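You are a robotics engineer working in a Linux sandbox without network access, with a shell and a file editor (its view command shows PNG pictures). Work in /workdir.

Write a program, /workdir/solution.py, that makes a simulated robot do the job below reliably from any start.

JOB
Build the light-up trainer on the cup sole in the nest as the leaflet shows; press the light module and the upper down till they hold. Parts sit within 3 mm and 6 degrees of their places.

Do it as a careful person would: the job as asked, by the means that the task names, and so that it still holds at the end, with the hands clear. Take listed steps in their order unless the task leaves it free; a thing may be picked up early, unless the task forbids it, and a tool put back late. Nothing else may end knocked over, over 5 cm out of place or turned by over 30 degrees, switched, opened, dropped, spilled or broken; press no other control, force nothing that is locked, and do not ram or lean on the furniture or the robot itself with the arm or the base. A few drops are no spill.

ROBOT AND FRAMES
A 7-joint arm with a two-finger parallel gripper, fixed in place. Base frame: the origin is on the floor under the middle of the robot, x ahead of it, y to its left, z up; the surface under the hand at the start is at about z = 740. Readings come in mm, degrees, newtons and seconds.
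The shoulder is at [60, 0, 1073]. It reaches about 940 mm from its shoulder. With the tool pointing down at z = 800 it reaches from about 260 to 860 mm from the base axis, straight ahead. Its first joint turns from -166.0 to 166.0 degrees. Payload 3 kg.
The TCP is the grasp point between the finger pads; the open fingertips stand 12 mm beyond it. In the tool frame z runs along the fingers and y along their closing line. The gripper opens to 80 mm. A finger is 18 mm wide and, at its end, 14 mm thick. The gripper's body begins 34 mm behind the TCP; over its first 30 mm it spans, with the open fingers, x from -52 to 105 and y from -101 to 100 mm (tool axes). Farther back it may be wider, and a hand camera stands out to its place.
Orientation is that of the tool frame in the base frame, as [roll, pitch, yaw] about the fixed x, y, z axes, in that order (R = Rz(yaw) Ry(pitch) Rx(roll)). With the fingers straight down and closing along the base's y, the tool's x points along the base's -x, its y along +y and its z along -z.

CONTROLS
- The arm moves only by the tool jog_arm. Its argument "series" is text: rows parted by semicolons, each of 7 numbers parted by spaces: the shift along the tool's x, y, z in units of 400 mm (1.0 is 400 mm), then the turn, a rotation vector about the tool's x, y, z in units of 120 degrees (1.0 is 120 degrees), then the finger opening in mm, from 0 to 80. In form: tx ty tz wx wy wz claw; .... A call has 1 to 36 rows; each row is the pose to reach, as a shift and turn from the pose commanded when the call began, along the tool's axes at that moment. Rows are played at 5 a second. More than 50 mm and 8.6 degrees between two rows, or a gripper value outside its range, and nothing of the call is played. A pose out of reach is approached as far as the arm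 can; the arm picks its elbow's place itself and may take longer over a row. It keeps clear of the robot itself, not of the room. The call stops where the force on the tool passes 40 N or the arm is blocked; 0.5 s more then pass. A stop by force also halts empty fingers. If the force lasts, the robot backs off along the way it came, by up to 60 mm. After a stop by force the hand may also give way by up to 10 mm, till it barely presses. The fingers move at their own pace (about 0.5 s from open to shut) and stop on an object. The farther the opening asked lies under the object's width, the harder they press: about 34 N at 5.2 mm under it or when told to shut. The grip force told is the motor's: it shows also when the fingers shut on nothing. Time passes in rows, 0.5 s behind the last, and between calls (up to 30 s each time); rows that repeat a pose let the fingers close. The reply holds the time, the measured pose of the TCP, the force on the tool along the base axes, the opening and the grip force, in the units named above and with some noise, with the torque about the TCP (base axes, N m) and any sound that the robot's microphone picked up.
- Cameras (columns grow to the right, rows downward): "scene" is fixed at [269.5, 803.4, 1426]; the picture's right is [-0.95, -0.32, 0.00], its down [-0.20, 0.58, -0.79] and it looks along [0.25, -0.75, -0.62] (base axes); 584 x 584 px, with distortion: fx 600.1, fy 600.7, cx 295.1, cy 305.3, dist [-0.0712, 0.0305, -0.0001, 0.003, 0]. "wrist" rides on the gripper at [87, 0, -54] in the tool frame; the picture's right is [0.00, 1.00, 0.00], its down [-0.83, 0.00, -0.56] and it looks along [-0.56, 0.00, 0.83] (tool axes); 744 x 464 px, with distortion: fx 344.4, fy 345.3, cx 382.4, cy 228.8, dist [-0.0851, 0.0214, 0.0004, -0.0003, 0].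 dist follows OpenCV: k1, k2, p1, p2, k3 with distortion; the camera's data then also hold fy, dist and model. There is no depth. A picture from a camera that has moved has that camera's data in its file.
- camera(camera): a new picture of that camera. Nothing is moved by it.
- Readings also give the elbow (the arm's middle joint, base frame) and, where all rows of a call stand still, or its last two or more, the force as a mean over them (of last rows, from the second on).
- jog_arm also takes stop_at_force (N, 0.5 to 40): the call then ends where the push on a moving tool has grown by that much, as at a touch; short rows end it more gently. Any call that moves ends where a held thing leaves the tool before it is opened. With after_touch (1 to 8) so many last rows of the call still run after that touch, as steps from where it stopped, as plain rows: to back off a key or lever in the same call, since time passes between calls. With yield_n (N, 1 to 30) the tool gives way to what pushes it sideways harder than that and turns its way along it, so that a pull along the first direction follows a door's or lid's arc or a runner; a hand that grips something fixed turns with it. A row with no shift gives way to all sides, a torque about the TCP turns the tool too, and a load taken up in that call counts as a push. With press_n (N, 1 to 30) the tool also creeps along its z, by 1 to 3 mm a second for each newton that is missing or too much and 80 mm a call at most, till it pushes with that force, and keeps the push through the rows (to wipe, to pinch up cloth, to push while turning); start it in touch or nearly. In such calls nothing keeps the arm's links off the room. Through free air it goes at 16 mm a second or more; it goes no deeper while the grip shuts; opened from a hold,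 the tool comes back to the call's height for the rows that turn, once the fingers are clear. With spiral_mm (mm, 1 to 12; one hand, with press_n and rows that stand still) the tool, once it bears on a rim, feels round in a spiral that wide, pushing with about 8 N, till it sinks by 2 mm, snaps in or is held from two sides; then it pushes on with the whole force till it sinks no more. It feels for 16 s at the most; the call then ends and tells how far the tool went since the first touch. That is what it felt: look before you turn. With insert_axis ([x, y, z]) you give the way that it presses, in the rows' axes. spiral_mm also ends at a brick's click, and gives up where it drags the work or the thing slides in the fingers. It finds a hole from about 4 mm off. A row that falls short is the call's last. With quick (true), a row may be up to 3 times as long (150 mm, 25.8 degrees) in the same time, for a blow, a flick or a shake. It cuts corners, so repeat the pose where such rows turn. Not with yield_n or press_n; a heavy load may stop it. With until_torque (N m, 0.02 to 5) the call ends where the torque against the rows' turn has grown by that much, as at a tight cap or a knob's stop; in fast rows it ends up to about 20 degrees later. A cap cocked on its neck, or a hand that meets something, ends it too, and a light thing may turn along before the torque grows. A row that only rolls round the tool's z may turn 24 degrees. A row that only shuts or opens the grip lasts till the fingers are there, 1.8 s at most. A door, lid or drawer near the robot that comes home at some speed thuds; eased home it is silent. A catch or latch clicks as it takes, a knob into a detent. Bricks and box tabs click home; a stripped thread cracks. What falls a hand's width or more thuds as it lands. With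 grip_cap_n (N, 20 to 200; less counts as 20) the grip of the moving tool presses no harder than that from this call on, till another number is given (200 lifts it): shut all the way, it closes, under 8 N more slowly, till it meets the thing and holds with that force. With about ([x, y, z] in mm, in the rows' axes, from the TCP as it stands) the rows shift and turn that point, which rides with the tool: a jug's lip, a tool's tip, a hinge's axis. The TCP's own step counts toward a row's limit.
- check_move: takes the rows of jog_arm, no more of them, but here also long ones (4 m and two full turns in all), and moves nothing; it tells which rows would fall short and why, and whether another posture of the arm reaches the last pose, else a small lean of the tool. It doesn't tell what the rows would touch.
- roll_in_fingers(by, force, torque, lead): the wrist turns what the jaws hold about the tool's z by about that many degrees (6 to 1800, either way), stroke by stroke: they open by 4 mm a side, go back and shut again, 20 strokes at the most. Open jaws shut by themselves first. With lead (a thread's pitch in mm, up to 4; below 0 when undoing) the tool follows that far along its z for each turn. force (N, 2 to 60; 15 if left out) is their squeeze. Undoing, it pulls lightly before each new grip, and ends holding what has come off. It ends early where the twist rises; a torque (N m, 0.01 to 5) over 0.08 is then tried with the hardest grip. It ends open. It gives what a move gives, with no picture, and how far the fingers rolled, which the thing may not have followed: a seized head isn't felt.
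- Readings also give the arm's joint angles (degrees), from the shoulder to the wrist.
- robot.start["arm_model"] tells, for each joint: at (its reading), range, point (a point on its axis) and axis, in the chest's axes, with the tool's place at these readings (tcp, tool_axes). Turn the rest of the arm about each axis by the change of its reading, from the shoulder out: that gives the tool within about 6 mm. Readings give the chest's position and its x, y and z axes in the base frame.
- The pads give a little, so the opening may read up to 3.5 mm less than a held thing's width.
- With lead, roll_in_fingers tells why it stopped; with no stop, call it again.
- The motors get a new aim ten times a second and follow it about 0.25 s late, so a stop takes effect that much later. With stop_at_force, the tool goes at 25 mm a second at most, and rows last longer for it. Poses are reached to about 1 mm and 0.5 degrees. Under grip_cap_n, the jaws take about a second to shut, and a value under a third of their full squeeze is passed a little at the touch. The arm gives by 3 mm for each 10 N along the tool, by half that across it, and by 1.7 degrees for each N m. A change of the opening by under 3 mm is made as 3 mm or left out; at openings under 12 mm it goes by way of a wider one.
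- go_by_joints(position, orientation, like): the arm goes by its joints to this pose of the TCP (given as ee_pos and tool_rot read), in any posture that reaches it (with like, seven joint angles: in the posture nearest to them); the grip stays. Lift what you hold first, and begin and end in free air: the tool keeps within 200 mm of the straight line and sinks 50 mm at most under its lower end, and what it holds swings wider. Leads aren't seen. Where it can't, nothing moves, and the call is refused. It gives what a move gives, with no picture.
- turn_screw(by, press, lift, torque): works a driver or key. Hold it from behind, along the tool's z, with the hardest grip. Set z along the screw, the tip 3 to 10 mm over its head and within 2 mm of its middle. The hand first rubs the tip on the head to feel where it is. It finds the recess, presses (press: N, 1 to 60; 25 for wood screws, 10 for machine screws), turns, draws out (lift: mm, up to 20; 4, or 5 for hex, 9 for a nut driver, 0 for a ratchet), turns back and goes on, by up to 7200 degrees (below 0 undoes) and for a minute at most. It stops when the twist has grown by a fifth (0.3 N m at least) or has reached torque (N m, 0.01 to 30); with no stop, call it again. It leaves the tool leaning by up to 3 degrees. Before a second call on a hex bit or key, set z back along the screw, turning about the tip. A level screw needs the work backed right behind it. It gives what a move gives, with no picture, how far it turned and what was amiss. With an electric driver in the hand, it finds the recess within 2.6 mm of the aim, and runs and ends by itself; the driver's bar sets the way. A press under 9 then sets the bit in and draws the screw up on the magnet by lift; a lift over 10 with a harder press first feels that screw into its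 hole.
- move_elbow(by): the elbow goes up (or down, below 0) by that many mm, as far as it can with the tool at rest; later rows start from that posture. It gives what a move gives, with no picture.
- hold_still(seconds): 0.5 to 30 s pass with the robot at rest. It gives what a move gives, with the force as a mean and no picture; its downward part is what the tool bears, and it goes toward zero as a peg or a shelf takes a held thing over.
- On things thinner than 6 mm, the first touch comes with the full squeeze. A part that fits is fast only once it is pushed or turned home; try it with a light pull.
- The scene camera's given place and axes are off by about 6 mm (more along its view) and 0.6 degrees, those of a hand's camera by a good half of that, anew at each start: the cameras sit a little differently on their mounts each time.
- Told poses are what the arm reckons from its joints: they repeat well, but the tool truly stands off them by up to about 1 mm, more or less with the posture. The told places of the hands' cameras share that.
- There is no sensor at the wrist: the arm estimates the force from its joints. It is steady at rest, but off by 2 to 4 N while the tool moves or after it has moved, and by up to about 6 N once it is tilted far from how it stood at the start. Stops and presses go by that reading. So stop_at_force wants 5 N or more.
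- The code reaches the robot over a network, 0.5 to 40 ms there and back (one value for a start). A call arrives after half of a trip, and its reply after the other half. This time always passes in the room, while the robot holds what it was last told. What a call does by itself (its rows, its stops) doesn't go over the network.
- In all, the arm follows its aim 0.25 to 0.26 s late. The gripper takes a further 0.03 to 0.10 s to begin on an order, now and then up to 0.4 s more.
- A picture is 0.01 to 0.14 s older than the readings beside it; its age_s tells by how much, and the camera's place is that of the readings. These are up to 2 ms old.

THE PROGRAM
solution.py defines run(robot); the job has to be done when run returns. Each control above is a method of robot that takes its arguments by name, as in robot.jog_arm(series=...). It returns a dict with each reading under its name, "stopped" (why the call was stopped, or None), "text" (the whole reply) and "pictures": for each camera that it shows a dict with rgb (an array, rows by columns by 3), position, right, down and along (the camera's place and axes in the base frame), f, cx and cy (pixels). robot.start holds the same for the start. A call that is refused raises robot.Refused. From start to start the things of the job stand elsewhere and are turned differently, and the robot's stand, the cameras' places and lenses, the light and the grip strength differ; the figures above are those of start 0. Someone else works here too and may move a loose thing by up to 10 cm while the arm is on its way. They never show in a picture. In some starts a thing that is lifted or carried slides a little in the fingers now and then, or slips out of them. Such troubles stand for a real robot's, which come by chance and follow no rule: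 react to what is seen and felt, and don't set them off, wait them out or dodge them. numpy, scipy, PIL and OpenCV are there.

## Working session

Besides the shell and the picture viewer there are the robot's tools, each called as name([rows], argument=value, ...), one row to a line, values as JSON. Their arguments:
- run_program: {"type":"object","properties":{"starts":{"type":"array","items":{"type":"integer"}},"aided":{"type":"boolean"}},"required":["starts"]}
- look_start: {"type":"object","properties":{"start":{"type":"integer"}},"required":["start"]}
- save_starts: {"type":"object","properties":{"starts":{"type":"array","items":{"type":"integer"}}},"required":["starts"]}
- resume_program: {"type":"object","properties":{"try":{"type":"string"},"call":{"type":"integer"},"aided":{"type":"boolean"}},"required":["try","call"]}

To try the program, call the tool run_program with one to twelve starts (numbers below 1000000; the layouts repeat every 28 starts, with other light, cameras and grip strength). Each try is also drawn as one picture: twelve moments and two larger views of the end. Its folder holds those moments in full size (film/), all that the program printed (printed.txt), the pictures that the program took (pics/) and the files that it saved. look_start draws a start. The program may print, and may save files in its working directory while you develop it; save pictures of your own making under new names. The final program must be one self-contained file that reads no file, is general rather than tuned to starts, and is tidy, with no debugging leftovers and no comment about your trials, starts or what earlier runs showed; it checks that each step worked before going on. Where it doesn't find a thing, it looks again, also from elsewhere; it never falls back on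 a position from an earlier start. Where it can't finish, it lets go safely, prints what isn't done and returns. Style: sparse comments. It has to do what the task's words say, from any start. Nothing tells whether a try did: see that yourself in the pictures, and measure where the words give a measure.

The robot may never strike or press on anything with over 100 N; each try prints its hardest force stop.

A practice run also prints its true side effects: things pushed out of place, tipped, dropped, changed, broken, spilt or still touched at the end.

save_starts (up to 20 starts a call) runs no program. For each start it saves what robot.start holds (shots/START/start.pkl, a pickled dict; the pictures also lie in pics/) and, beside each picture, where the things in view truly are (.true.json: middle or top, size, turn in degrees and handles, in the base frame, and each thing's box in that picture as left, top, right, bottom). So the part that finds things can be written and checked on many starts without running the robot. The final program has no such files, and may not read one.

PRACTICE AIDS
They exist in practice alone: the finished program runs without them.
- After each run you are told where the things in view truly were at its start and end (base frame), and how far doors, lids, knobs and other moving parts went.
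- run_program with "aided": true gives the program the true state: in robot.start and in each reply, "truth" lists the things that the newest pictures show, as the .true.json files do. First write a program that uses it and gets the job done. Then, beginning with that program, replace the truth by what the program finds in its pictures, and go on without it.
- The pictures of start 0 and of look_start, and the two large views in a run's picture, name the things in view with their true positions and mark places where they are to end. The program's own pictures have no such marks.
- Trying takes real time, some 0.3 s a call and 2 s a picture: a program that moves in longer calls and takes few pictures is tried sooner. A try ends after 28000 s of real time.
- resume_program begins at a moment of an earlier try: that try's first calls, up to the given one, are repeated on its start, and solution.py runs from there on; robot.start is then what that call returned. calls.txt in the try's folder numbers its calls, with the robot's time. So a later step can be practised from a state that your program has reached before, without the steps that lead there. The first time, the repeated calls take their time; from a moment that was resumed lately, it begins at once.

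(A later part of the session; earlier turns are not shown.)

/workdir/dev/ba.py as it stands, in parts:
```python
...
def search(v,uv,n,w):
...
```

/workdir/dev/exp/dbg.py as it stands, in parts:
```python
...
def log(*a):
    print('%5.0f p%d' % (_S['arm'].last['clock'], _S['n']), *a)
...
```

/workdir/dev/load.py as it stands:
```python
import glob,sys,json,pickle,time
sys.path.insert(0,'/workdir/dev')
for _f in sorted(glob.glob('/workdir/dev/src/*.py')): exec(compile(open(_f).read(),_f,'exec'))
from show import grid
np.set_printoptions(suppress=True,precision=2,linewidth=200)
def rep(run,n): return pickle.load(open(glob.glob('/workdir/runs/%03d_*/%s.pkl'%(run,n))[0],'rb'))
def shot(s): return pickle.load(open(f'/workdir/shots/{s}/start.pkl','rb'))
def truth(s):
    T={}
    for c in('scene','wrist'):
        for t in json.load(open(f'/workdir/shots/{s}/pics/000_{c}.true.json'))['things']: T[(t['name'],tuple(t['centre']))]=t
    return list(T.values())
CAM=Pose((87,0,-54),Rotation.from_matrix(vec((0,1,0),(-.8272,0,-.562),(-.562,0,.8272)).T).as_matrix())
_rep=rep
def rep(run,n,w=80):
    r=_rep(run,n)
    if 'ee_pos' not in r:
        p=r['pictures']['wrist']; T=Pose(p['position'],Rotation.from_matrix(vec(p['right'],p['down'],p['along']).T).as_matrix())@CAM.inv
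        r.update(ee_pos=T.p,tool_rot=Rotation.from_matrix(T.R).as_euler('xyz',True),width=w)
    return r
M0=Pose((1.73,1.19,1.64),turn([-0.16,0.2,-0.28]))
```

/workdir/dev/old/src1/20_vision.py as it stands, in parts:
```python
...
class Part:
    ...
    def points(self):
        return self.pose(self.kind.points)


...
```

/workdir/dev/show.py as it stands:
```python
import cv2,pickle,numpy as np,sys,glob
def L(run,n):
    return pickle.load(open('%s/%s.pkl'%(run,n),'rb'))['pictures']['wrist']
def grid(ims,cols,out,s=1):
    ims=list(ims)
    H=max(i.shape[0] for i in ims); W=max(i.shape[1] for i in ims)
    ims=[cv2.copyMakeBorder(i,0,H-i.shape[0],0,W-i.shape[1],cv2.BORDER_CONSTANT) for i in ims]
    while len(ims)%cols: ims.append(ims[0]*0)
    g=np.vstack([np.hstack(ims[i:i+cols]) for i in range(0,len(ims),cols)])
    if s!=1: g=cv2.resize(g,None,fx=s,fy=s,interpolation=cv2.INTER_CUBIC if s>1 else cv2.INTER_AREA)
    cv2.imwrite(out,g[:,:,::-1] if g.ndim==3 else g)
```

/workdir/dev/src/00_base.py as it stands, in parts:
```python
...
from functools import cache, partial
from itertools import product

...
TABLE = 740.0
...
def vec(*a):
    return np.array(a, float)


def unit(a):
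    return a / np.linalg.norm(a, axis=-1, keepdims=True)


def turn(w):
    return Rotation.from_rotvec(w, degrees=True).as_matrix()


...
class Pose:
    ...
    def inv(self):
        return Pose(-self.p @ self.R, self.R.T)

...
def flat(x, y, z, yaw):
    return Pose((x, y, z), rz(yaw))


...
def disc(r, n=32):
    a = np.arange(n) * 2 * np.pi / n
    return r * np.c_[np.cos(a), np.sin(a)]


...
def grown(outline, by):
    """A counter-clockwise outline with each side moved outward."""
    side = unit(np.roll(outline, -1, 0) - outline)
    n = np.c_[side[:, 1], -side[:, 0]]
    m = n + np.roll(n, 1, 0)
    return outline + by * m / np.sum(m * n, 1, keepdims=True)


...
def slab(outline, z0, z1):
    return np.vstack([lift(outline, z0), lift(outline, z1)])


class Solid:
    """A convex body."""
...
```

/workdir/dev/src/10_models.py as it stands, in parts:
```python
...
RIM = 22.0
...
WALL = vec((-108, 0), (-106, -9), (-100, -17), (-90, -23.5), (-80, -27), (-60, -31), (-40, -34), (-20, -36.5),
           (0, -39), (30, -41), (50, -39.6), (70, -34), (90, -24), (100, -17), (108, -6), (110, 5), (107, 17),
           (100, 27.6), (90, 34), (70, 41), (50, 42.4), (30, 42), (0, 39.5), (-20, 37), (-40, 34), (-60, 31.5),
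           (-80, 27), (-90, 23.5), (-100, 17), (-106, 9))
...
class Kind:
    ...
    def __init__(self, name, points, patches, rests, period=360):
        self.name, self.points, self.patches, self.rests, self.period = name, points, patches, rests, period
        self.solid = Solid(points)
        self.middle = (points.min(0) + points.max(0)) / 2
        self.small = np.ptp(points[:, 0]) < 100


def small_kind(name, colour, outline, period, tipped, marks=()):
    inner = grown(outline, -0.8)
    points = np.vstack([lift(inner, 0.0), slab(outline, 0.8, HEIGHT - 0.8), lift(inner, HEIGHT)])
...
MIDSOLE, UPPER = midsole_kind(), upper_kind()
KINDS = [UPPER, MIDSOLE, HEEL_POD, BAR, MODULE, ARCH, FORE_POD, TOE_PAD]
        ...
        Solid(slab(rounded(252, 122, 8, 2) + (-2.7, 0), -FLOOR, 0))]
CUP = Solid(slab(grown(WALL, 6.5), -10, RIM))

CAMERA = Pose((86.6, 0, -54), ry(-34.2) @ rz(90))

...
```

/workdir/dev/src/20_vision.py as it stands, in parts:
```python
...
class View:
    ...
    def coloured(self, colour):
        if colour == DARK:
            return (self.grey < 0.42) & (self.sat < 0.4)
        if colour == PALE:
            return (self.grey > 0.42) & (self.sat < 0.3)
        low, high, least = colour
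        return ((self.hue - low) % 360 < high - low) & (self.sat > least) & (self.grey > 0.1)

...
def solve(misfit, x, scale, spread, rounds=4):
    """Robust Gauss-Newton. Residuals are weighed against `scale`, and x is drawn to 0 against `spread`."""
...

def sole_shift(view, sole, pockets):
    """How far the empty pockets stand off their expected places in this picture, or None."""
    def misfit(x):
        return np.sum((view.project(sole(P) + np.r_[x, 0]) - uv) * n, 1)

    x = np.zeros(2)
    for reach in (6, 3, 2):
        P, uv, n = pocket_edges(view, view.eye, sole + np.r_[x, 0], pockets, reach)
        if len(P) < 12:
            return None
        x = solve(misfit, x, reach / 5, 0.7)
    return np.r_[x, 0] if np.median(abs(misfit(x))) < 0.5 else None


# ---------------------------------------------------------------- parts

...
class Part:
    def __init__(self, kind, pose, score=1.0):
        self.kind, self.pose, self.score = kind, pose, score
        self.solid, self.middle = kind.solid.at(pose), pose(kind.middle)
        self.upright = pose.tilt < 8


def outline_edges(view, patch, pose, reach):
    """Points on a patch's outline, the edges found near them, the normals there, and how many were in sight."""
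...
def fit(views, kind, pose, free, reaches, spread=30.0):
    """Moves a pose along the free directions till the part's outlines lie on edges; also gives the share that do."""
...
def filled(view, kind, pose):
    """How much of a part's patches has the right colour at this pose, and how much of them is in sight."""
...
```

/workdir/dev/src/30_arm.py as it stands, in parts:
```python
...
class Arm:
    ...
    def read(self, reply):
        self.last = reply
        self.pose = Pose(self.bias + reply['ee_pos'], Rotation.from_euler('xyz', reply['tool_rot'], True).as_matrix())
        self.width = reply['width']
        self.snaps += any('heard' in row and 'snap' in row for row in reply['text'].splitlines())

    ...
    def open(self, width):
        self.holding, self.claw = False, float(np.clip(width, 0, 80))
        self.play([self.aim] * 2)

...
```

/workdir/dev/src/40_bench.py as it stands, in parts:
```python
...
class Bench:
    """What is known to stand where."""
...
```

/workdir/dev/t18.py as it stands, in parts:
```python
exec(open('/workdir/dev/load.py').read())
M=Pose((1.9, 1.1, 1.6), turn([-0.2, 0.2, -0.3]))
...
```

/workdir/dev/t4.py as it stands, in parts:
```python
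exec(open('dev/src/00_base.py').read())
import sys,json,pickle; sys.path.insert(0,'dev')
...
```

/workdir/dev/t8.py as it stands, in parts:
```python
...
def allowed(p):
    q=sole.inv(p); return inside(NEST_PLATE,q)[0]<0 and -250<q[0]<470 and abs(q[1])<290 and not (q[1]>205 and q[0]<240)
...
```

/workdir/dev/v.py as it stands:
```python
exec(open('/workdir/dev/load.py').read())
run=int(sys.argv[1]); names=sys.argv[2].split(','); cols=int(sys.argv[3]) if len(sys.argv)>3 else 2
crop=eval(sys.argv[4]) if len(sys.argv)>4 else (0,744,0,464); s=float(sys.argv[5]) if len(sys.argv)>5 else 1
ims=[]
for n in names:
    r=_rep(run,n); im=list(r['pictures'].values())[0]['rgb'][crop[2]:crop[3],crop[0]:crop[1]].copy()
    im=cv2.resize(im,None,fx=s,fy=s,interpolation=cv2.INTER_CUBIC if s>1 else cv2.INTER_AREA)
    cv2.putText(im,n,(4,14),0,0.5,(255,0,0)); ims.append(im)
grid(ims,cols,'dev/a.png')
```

View /workdir/runs/026_start0/film.png

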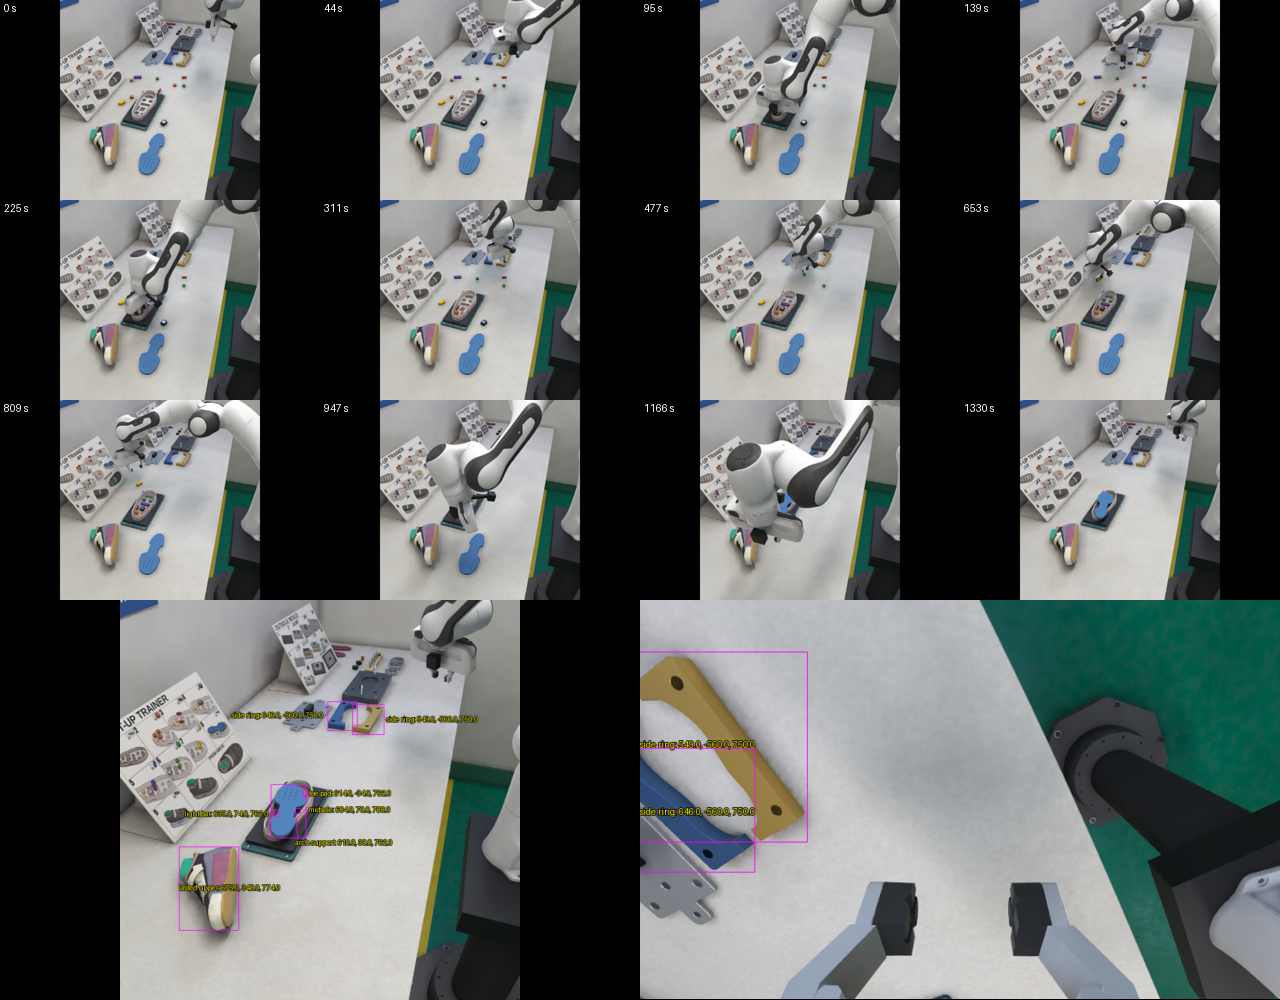

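```bash
cd /workdir; ls runs/026_start0 | grep -v '^p[0-9]' ; ls runs/026_start0/film; grep -n "" runs/026_start0/calls.txt | awk -F'[ :]+' '{print}' | sed -n '780,800p' | cut -c1-200; python dev/v.py 26 p118,p120,p121,p122 2
```

```text
calls.txt
film
film.png
pics
printed.txt
solution.py
00_0s.png
01_44s.png
02_95s.png
03_139s.png
04_225s.png
05_311s.png
06_477s.png
07_653s.png
08_809s.png
09_947s.png
10_1166s.png
11_1330s.png
780:780 1120.3 s camera
781:781 1123.8 s jog_arm
782:782 1123.8 s camera
783:783 1127.7 s jog_arm
784:784 1128.5 s move_elbow
785:785 1128.5 s camera
786:786 1132.0 s jog_arm
787:787 1132.0 s camera
788:788 1138.5 s jog_arm
789:789 1138.5 s camera
790:790 1142.9 s jog_arm
791:791 1142.9 s camera
792:792 1147.3 s jog_arm
793:793 1147.3 s camera
794:794 1151.8 s jog_arm
795:795 1151.8 s camera
796:796 1156.3 s jog_arm
797:797 1157.2 s move_elbow
798:798 1157.2 s camera
799:799 1161.3 s jog_arm
800:800 1161.3 s camera
```

View /workdir/dev/a.png

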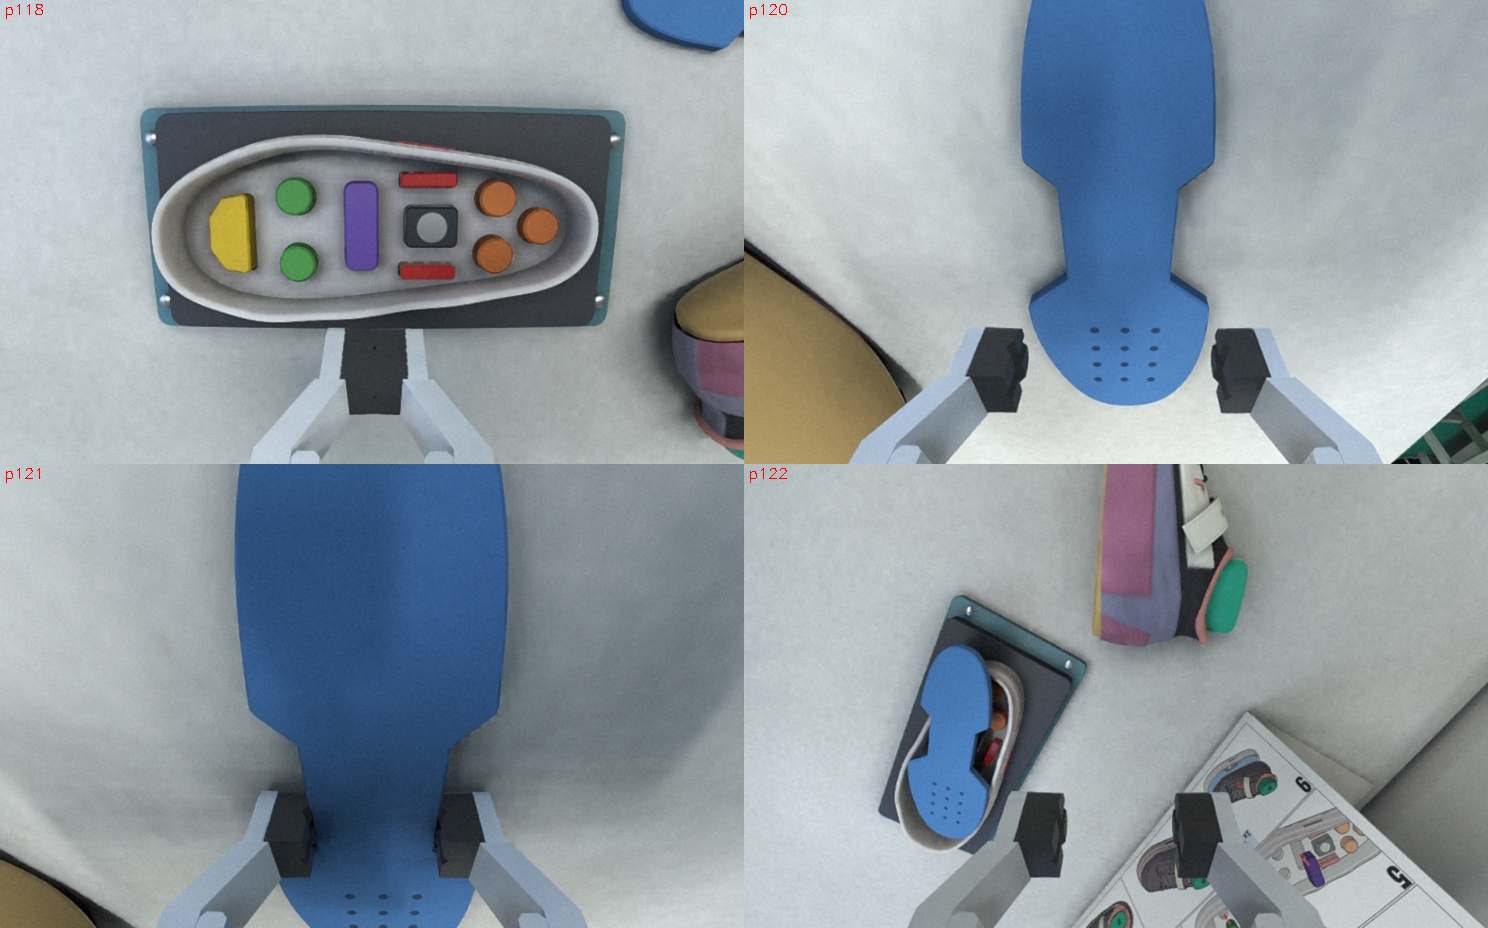

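```bash
cd /workdir; grep -n " 95[0-9]\.\| 96[0-9]\.\| 97[0-9]\." runs/026_start0/calls.txt | cut -c1-120; python - <<'E'
exec(open('/workdir/dev/load.py').read())
r=rep(26,'p121'); print(r['text'])
print(r['truth'])
E
```

```text
692:692 950.6 s jog_arm
693:693 951.5 s move_elbow
694:694 951.5 s camera
695:695 952.6 s jog_arm
696:696 954.7 s jog_arm
697:697 955.6 s jog_arm
698:698 956.8 s jog_arm
699:699 958.4 s jog_arm
700:700 959.3 s jog_arm
701:701 959.3 s camera
702:702 960.8 s jog_arm
703:703 968.6 s jog_arm
704:704 969.9 s jog_arm
705:705 972.8 s jog_arm
706:706 972.8 s camera
707:707 975.9 s jog_arm
708:708 976.7 s move_elbow
709:709 976.7 s camera
taken
[{'name': 'heel pod', 'centre': [610.0, 135.0, 762.0], 'size': [20.0, 20.0, 15.0], 'yaw': -41.0, 'tilt': 0, 'foot_top_z': [755.0, 770.0]}, {'name': 'heel pod', 'centre': [626.0, 111.0, 762.0], 'size': [20.0, 20.0, 15.0], 'yaw': -89.0, 'tilt': 0, 'foot_top_z': [755.0, 770.0]}, {'name': 'heel pod', 'centre': [595.0, 111.0, 762.0], 'size': [20.0, 20.0, 15.0], 'yaw': 177.0, 'tilt': 0, 'foot_top_z': [755.0, 770.0]}, {'name': 'forefoot pod', 'centre': [594.0, 2.0, 762.0], 'size': [20.0, 20.0, 15.0], 'yaw': -29.0, 'tilt': 0, 'foot_top_z': [755.0, 770.0]}, {'name': 'forefoot pod', 'centre': [630.0, 3.0, 762.0], 'size': [20.0, 20.0, 15.0], 'yaw': -6.0, 'tilt': 0, 'foot_top_z': [755.0, 770.0]}, {'name': 'light bar', 'centre': [635.0, 74.0, 762.0], 'size': [30.0, 8.0, 15.0], 'yaw': 90.0, 'tilt': 0, 'foot_top_z': [755.0, 770.0]}, {'name': 'light bar', 'centre': [585.0, 74.0, 762.0], 'size': [30.0, 8.0, 15.0], 'yaw': -89.0, 'tilt': 0, 'foot_top_z': [755.0, 770.0]}, {'name': 'arch support', 'centre': [610.0, 38.0, 762.0], 'size': [18.0, 48.0, 15.0], 'yaw': -90.0, 'tilt': 0, 'foot_top_z': [755.0, 770.0]}, {'name': 'toe pad', 'centre':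 [614.0, -34.0, 762.0], 'size': [22.0, 43.0, 15.0], 'yaw': -90.0, 'tilt': 0, 'foot_top_z': [755.0, 770.0]}, {'name': 'midsole', 'centre': [471.0, 299.0, 744.0], 'size': [215.0, 81.0, 8.0], 'yaw': 91.0, 'tilt': 0, 'foot_top_z': [740.0, 748.0]}, {'name': 'light module', 'centre': [610.0, 75.0, 763.0], 'size': [28.0, 22.0, 15.0], 'yaw': 90.0, 'tilt': 0, 'foot_top_z': [755.0, 770.0]}, {'name': 'lasted upper', 'centre': [675.0, 348.0, 774.0], 'size': [218.0, 83.0, 116.0], 'yaw': 114.0, 'tilt': 96, 'foot_top_z': [718.0, 830.0]}, {'name': 'cup sole', 'centre': [611.0, 46.0, 766.0], 'size': [230.0, 96.0, 36.0], 'yaw': -90.0, 'tilt': 0, 'foot_top_z': [748.0, 784.0]}]
```

```bash
cd /workdir; cat > dev/t20.py <<'E'
exec(open('/workdir/dev/load.py').read())
from collections import defaultdict
D=defaultdict(list)
for s in range(28):
    T=truth(s); so=[t for t in T if t['name']=='cup sole']
    if not so: print('no sole',s); continue
    so=so[0]; sole=flat(*so['centre'][:2],761.5,so['yaw']); sh=shot(s)['arm_model']['point'][0]+vec(*shot(s)['chest position'])
    b=Bench(sole,sh)
    for t in T: D[t['name']].append(b.frame.inv(t['centre']))
for k,v in D.items():
    v=np.array(v); print('%-22s'%k,len(v),v.min(0).round(),v.max(0).round())
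E
python dev/t20.py; python dev/v.py 26 p17,p18,p39,p40,p50,p51,p55,p56,p116,p117 4 "(230,530,230,464)" 1.2
```

```text
no sole 0
no sole 12
no sole 15
no sole 20
no sole 23
no sole 25
no sole 26
no sole 27
heel pod               60 [ -48. -267.    7.] [437. 223.   7.]
forefoot pod           40 [-165. -244.    7.] [434. 163.   7.]
light bar              40 [-117. -250.    7.] [402. 219.   7.]
arch support           20 [  -3. -137.    7.] [465. 190.   7.]
toe pad                20 [ -97. -123.    8.] [456. 173.   8.]
midsole                20 [-368. -231.    4.] [-14. 144.   4.]
light module           20 [ 127. -264.    7.] [426. 206.   7.]
lasted upper           20 [-401.  -51.   31.] [-38. 243.  34.]
cup sole               20 [ 0.  0. 26.] [ 0.  0. 26.]
```

View /workdir/dev/a.png

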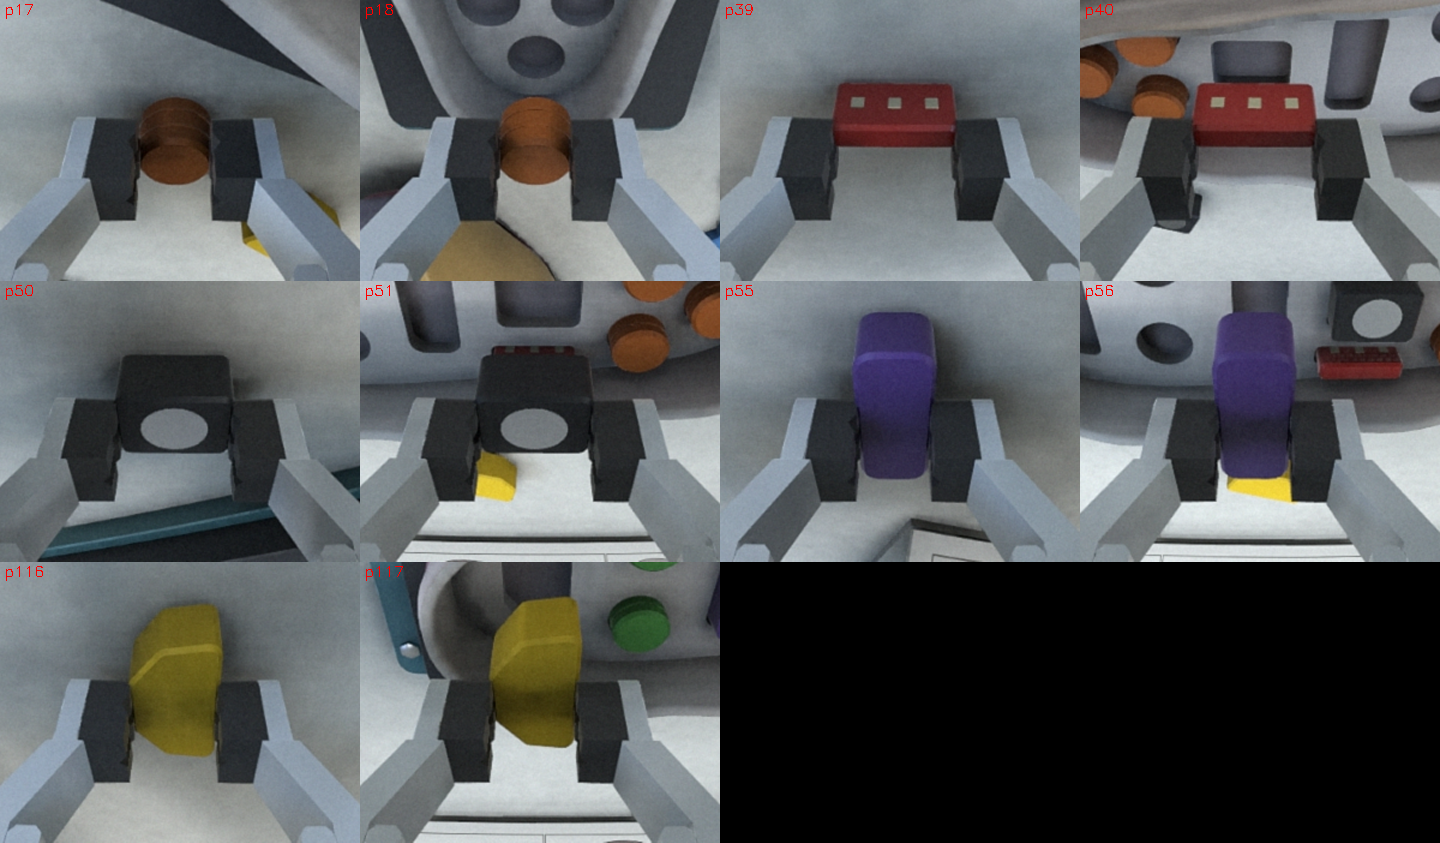

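```bash
cd /workdir/dev; cp -r src old/src_026; python - <<'E'
import re
p='src/20_vision.py'; s=open(p).read()
# remove sole_shift
a=s.index('def sole_shift'); b=s.index('# ---------------------------------------------------------------- parts')
s=s[:a]+s[b:]
s=s.replace('''        self.upright = pose.tilt < 8
''','''        self.upright = pose.tilt < 8
        self.on_bench = abs(self.solid.low[2] - TABLE) < (3 if kind.small else 8) and any(
            rest.R[2] @ pose.R[2] > 0.99 for rest in kind.rests)
''')
s=s.rstrip('\n')+'''


def blobs(view, kind):
    """The pixels of each area that has a kind's main colour and is not too large for it."""
    mask = np.uint8(view.coloured(kind.patches[0].colour) & ~view.hidden)
    _, labels, stats, centres = cv2.connectedComponentsWithStats(cv2.morphologyEx(mask, cv2.MORPH_OPEN, np.ones((3, 3))))
    span = 2.6 * kind.radius * view.focal[0] / (view.eye.p[2] - TABLE - 60)
    return [np.argwhere(labels == k)[:, ::-1] for k in range(1, len(stats))
            if stats[k, 4] > 40 and stats[k, 2:4].max() < span]


def crossing(views, pixels):
    """The point nearest to the rays through these pixels, and its distance from the first."""
    rays = [unit(view.rays(uv)[0]) for view, uv in zip(views, pixels)]
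    across = [np.eye(3) - np.outer(d, d) for d in rays]
    point = np.linalg.solve(sum(across), sum(A @ view.eye.p for A, view in zip(across, views)))
    return point, np.linalg.norm(across[0] @ (point - views[0].eye.p))


def fit_anyhow(sightings, kind, place):
    """A part in any attitude that explains a blob in each of several views, by a narrowing random search."""
    def project(view, points, R, p):
        return view.project((points @ R.transpose(0, 2, 1) + p[:, None]).reshape(-1, 3)).reshape(len(p), -1, 2)

    def merit(R, p):
        total = 0
        for view, extents in zip(views, outlines):
            scale = view.focal[0] / np.linalg.norm(place - view.eye.p) * kind.radius / 8
            over = ((project(view, kind.main, R, p) @ compass).max(1) - extents) / scale
            # The part may reach beyond its blob where something stands in front of it.
            total -= np.log1p(np.square(np.where(over > 0, 0.6, 1) * over)).mean(1)
            for mark in kind.marks:
                col, row = project(view, mark.samples, R, p).T
                hit = map_coordinates(np.uint8(view.coloured(mark.colour)), [row, col], order=0).mean(0)
                facing = np.sum(unit(view.eye.p - p - R @ mark.middle) * (R @ mark.faces), 1) > 0.3
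                total += facing * (hit - 0.5)
        return total

    compass, rng, views = disc(1, 16).T, np.random.default_rng(0), [view for view, _ in sightings]
    outlines = [(blob @ compass).max(0) + 0.5 for _, blob in sightings]
    R = Rotation.from_quat(rng.normal(size=(4000, 4))).as_matrix()
    R = R[R[:, 2, 2] > (0.6 if kind is MIDSOLE else -0.5 if kind is UPPER else -1)]
    at = np.tile(place, (len(R), 1))
    anchor = (kind.main.min(0) + kind.main.max(0)) / 2
    for step in 0.8 ** np.arange(16):
        best = np.repeat(np.argsort(-merit(R, at - R @ anchor))[:40], 12)
        shake = step * rng.normal(size=(len(best), 6)) * (np.arange(len(best)) % 12 > 0)[:, None]
        R, at = turn(9 * shake[:, :3]) @ R[best], at[best] + shake[:, 3:] * kind.radius / 9
    pose = Pose(at[0] - R[0] @ anchor, R[0])
    pose, share = fit(views, kind, pose, np.eye(6), (3, 2, 2) if kind.small else (10, 6, 4, 3), 3)
    return Part(kind, pose, (np.mean([filled(view, kind, pose)[0] for view in views]) + share) / 2)


def find_stray(views, kind, allowed):
    """The part of this kind that shows best in views from several sides, however it lies, or None."""
    seen, places, parts = [(view, blobs(view, kind)) for view in views], [], []
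    for (a, these), (b, those) in combinations(seen, 2):
        for one, other in product(these, those):
            place, miss = crossing((a, b), (one.mean(0), other.mean(0)))
            if miss < kind.radius / 4 and -8 < place[2] - TABLE < (100 if kind.small else 170) and allowed(place):
                places.append((min(len(one), len(other)), place))
    for _, place in sorted(places, key=lambda p: -p[0]):
        if len(parts) < 4 and all(np.linalg.norm(place - part.middle) > kind.radius for part in parts):
            sightings = []
            for view, found in seen:
                reach = kind.radius * view.focal[0] / np.linalg.norm(place - view.eye.p)
                near = [blob for blob in found if np.linalg.norm(blob.mean(0) - view.project(place)) < reach]
                sightings += [(view, np.vstack(near))] if near else []
            parts.append(fit_anyhow(sightings, kind, place))
    log('strays', [(p.pose, round(p.score, 2)) for p in parts])  #D
    return max([part for part in parts if part.score > 0.55], key=lambda part: part.score, default=None)


'''
open(p,'w').write(s)

p='src/00_base.py'; s=open(p).read()
s=s.replace('from itertools import product','from itertools import combinations, product')
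open(p,'w').write(s)

p='src/10_models.py'; s=open(p).read()
s=s.replace('''        self.small = np.ptp(points[:, 0]) < 100
''','''        self.small = np.ptp(points[:, 0]) < 100
        self.main = np.vstack([patch.points for patch in patches if patch.faces is None])
        self.marks = [patch for patch in patches if patch.faces is not None]
        self.radius = np.linalg.norm(self.main - self.main.mean(0), axis=1).max()
''')
s=s.replace('''CUP = Solid(slab(grown(WALL, 6.5), -10, RIM))
''','''CUP = Solid(slab(grown(WALL, 6.5), -10, RIM))
WALLS = [Solid(slab(np.vstack([WALL[[k - 1, k]], grown(WALL, 6.5)[[k - 1, k]]]), 0, RIM)) for k in range(len(WALL))]
''')
open(p,'w').write(s)
E
python - <<'E'
exec(open('/workdir/dev/load.py').read())
from collections import Counter
print(Counter((t['name'],t['tilt']) for s in range(28) for t in truth(s)))
print([(k.name,round(k.radius,1)) for k in KINDS])
E
cd /workdir; python dev/v.py 26 p34,p35,p36,p37,p38,p39,p43,p44,p45 3 "(250,510,130,400)" 1.4
```

```text
Counter({('heel pod', 0): 84, ('forefoot pod', 0): 56, ('light bar', 0): 56, ('arch support', 0): 28, ('toe pad', 0): 28, ('midsole', 0): 28, ('light module', 0): 28, ('lasted upper', 96): 26, ('cup sole', 0): 20, ('side ring', 0): 1, ('lasted upper', 105): 1, ('lasted upper', 100): 1})
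[('lasted upper', np.float64(32.2)), ('midsole', np.float64(111.8)), ('heel pod', np.float64(12.0)), ('light bar', np.float64(16.6)), ('light module', np.float64(18.1)), ('arch support', np.float64(25.3)), ('forefoot pod', np.float64(12.0)), ('toe pad', np.float64(24.0))]
```

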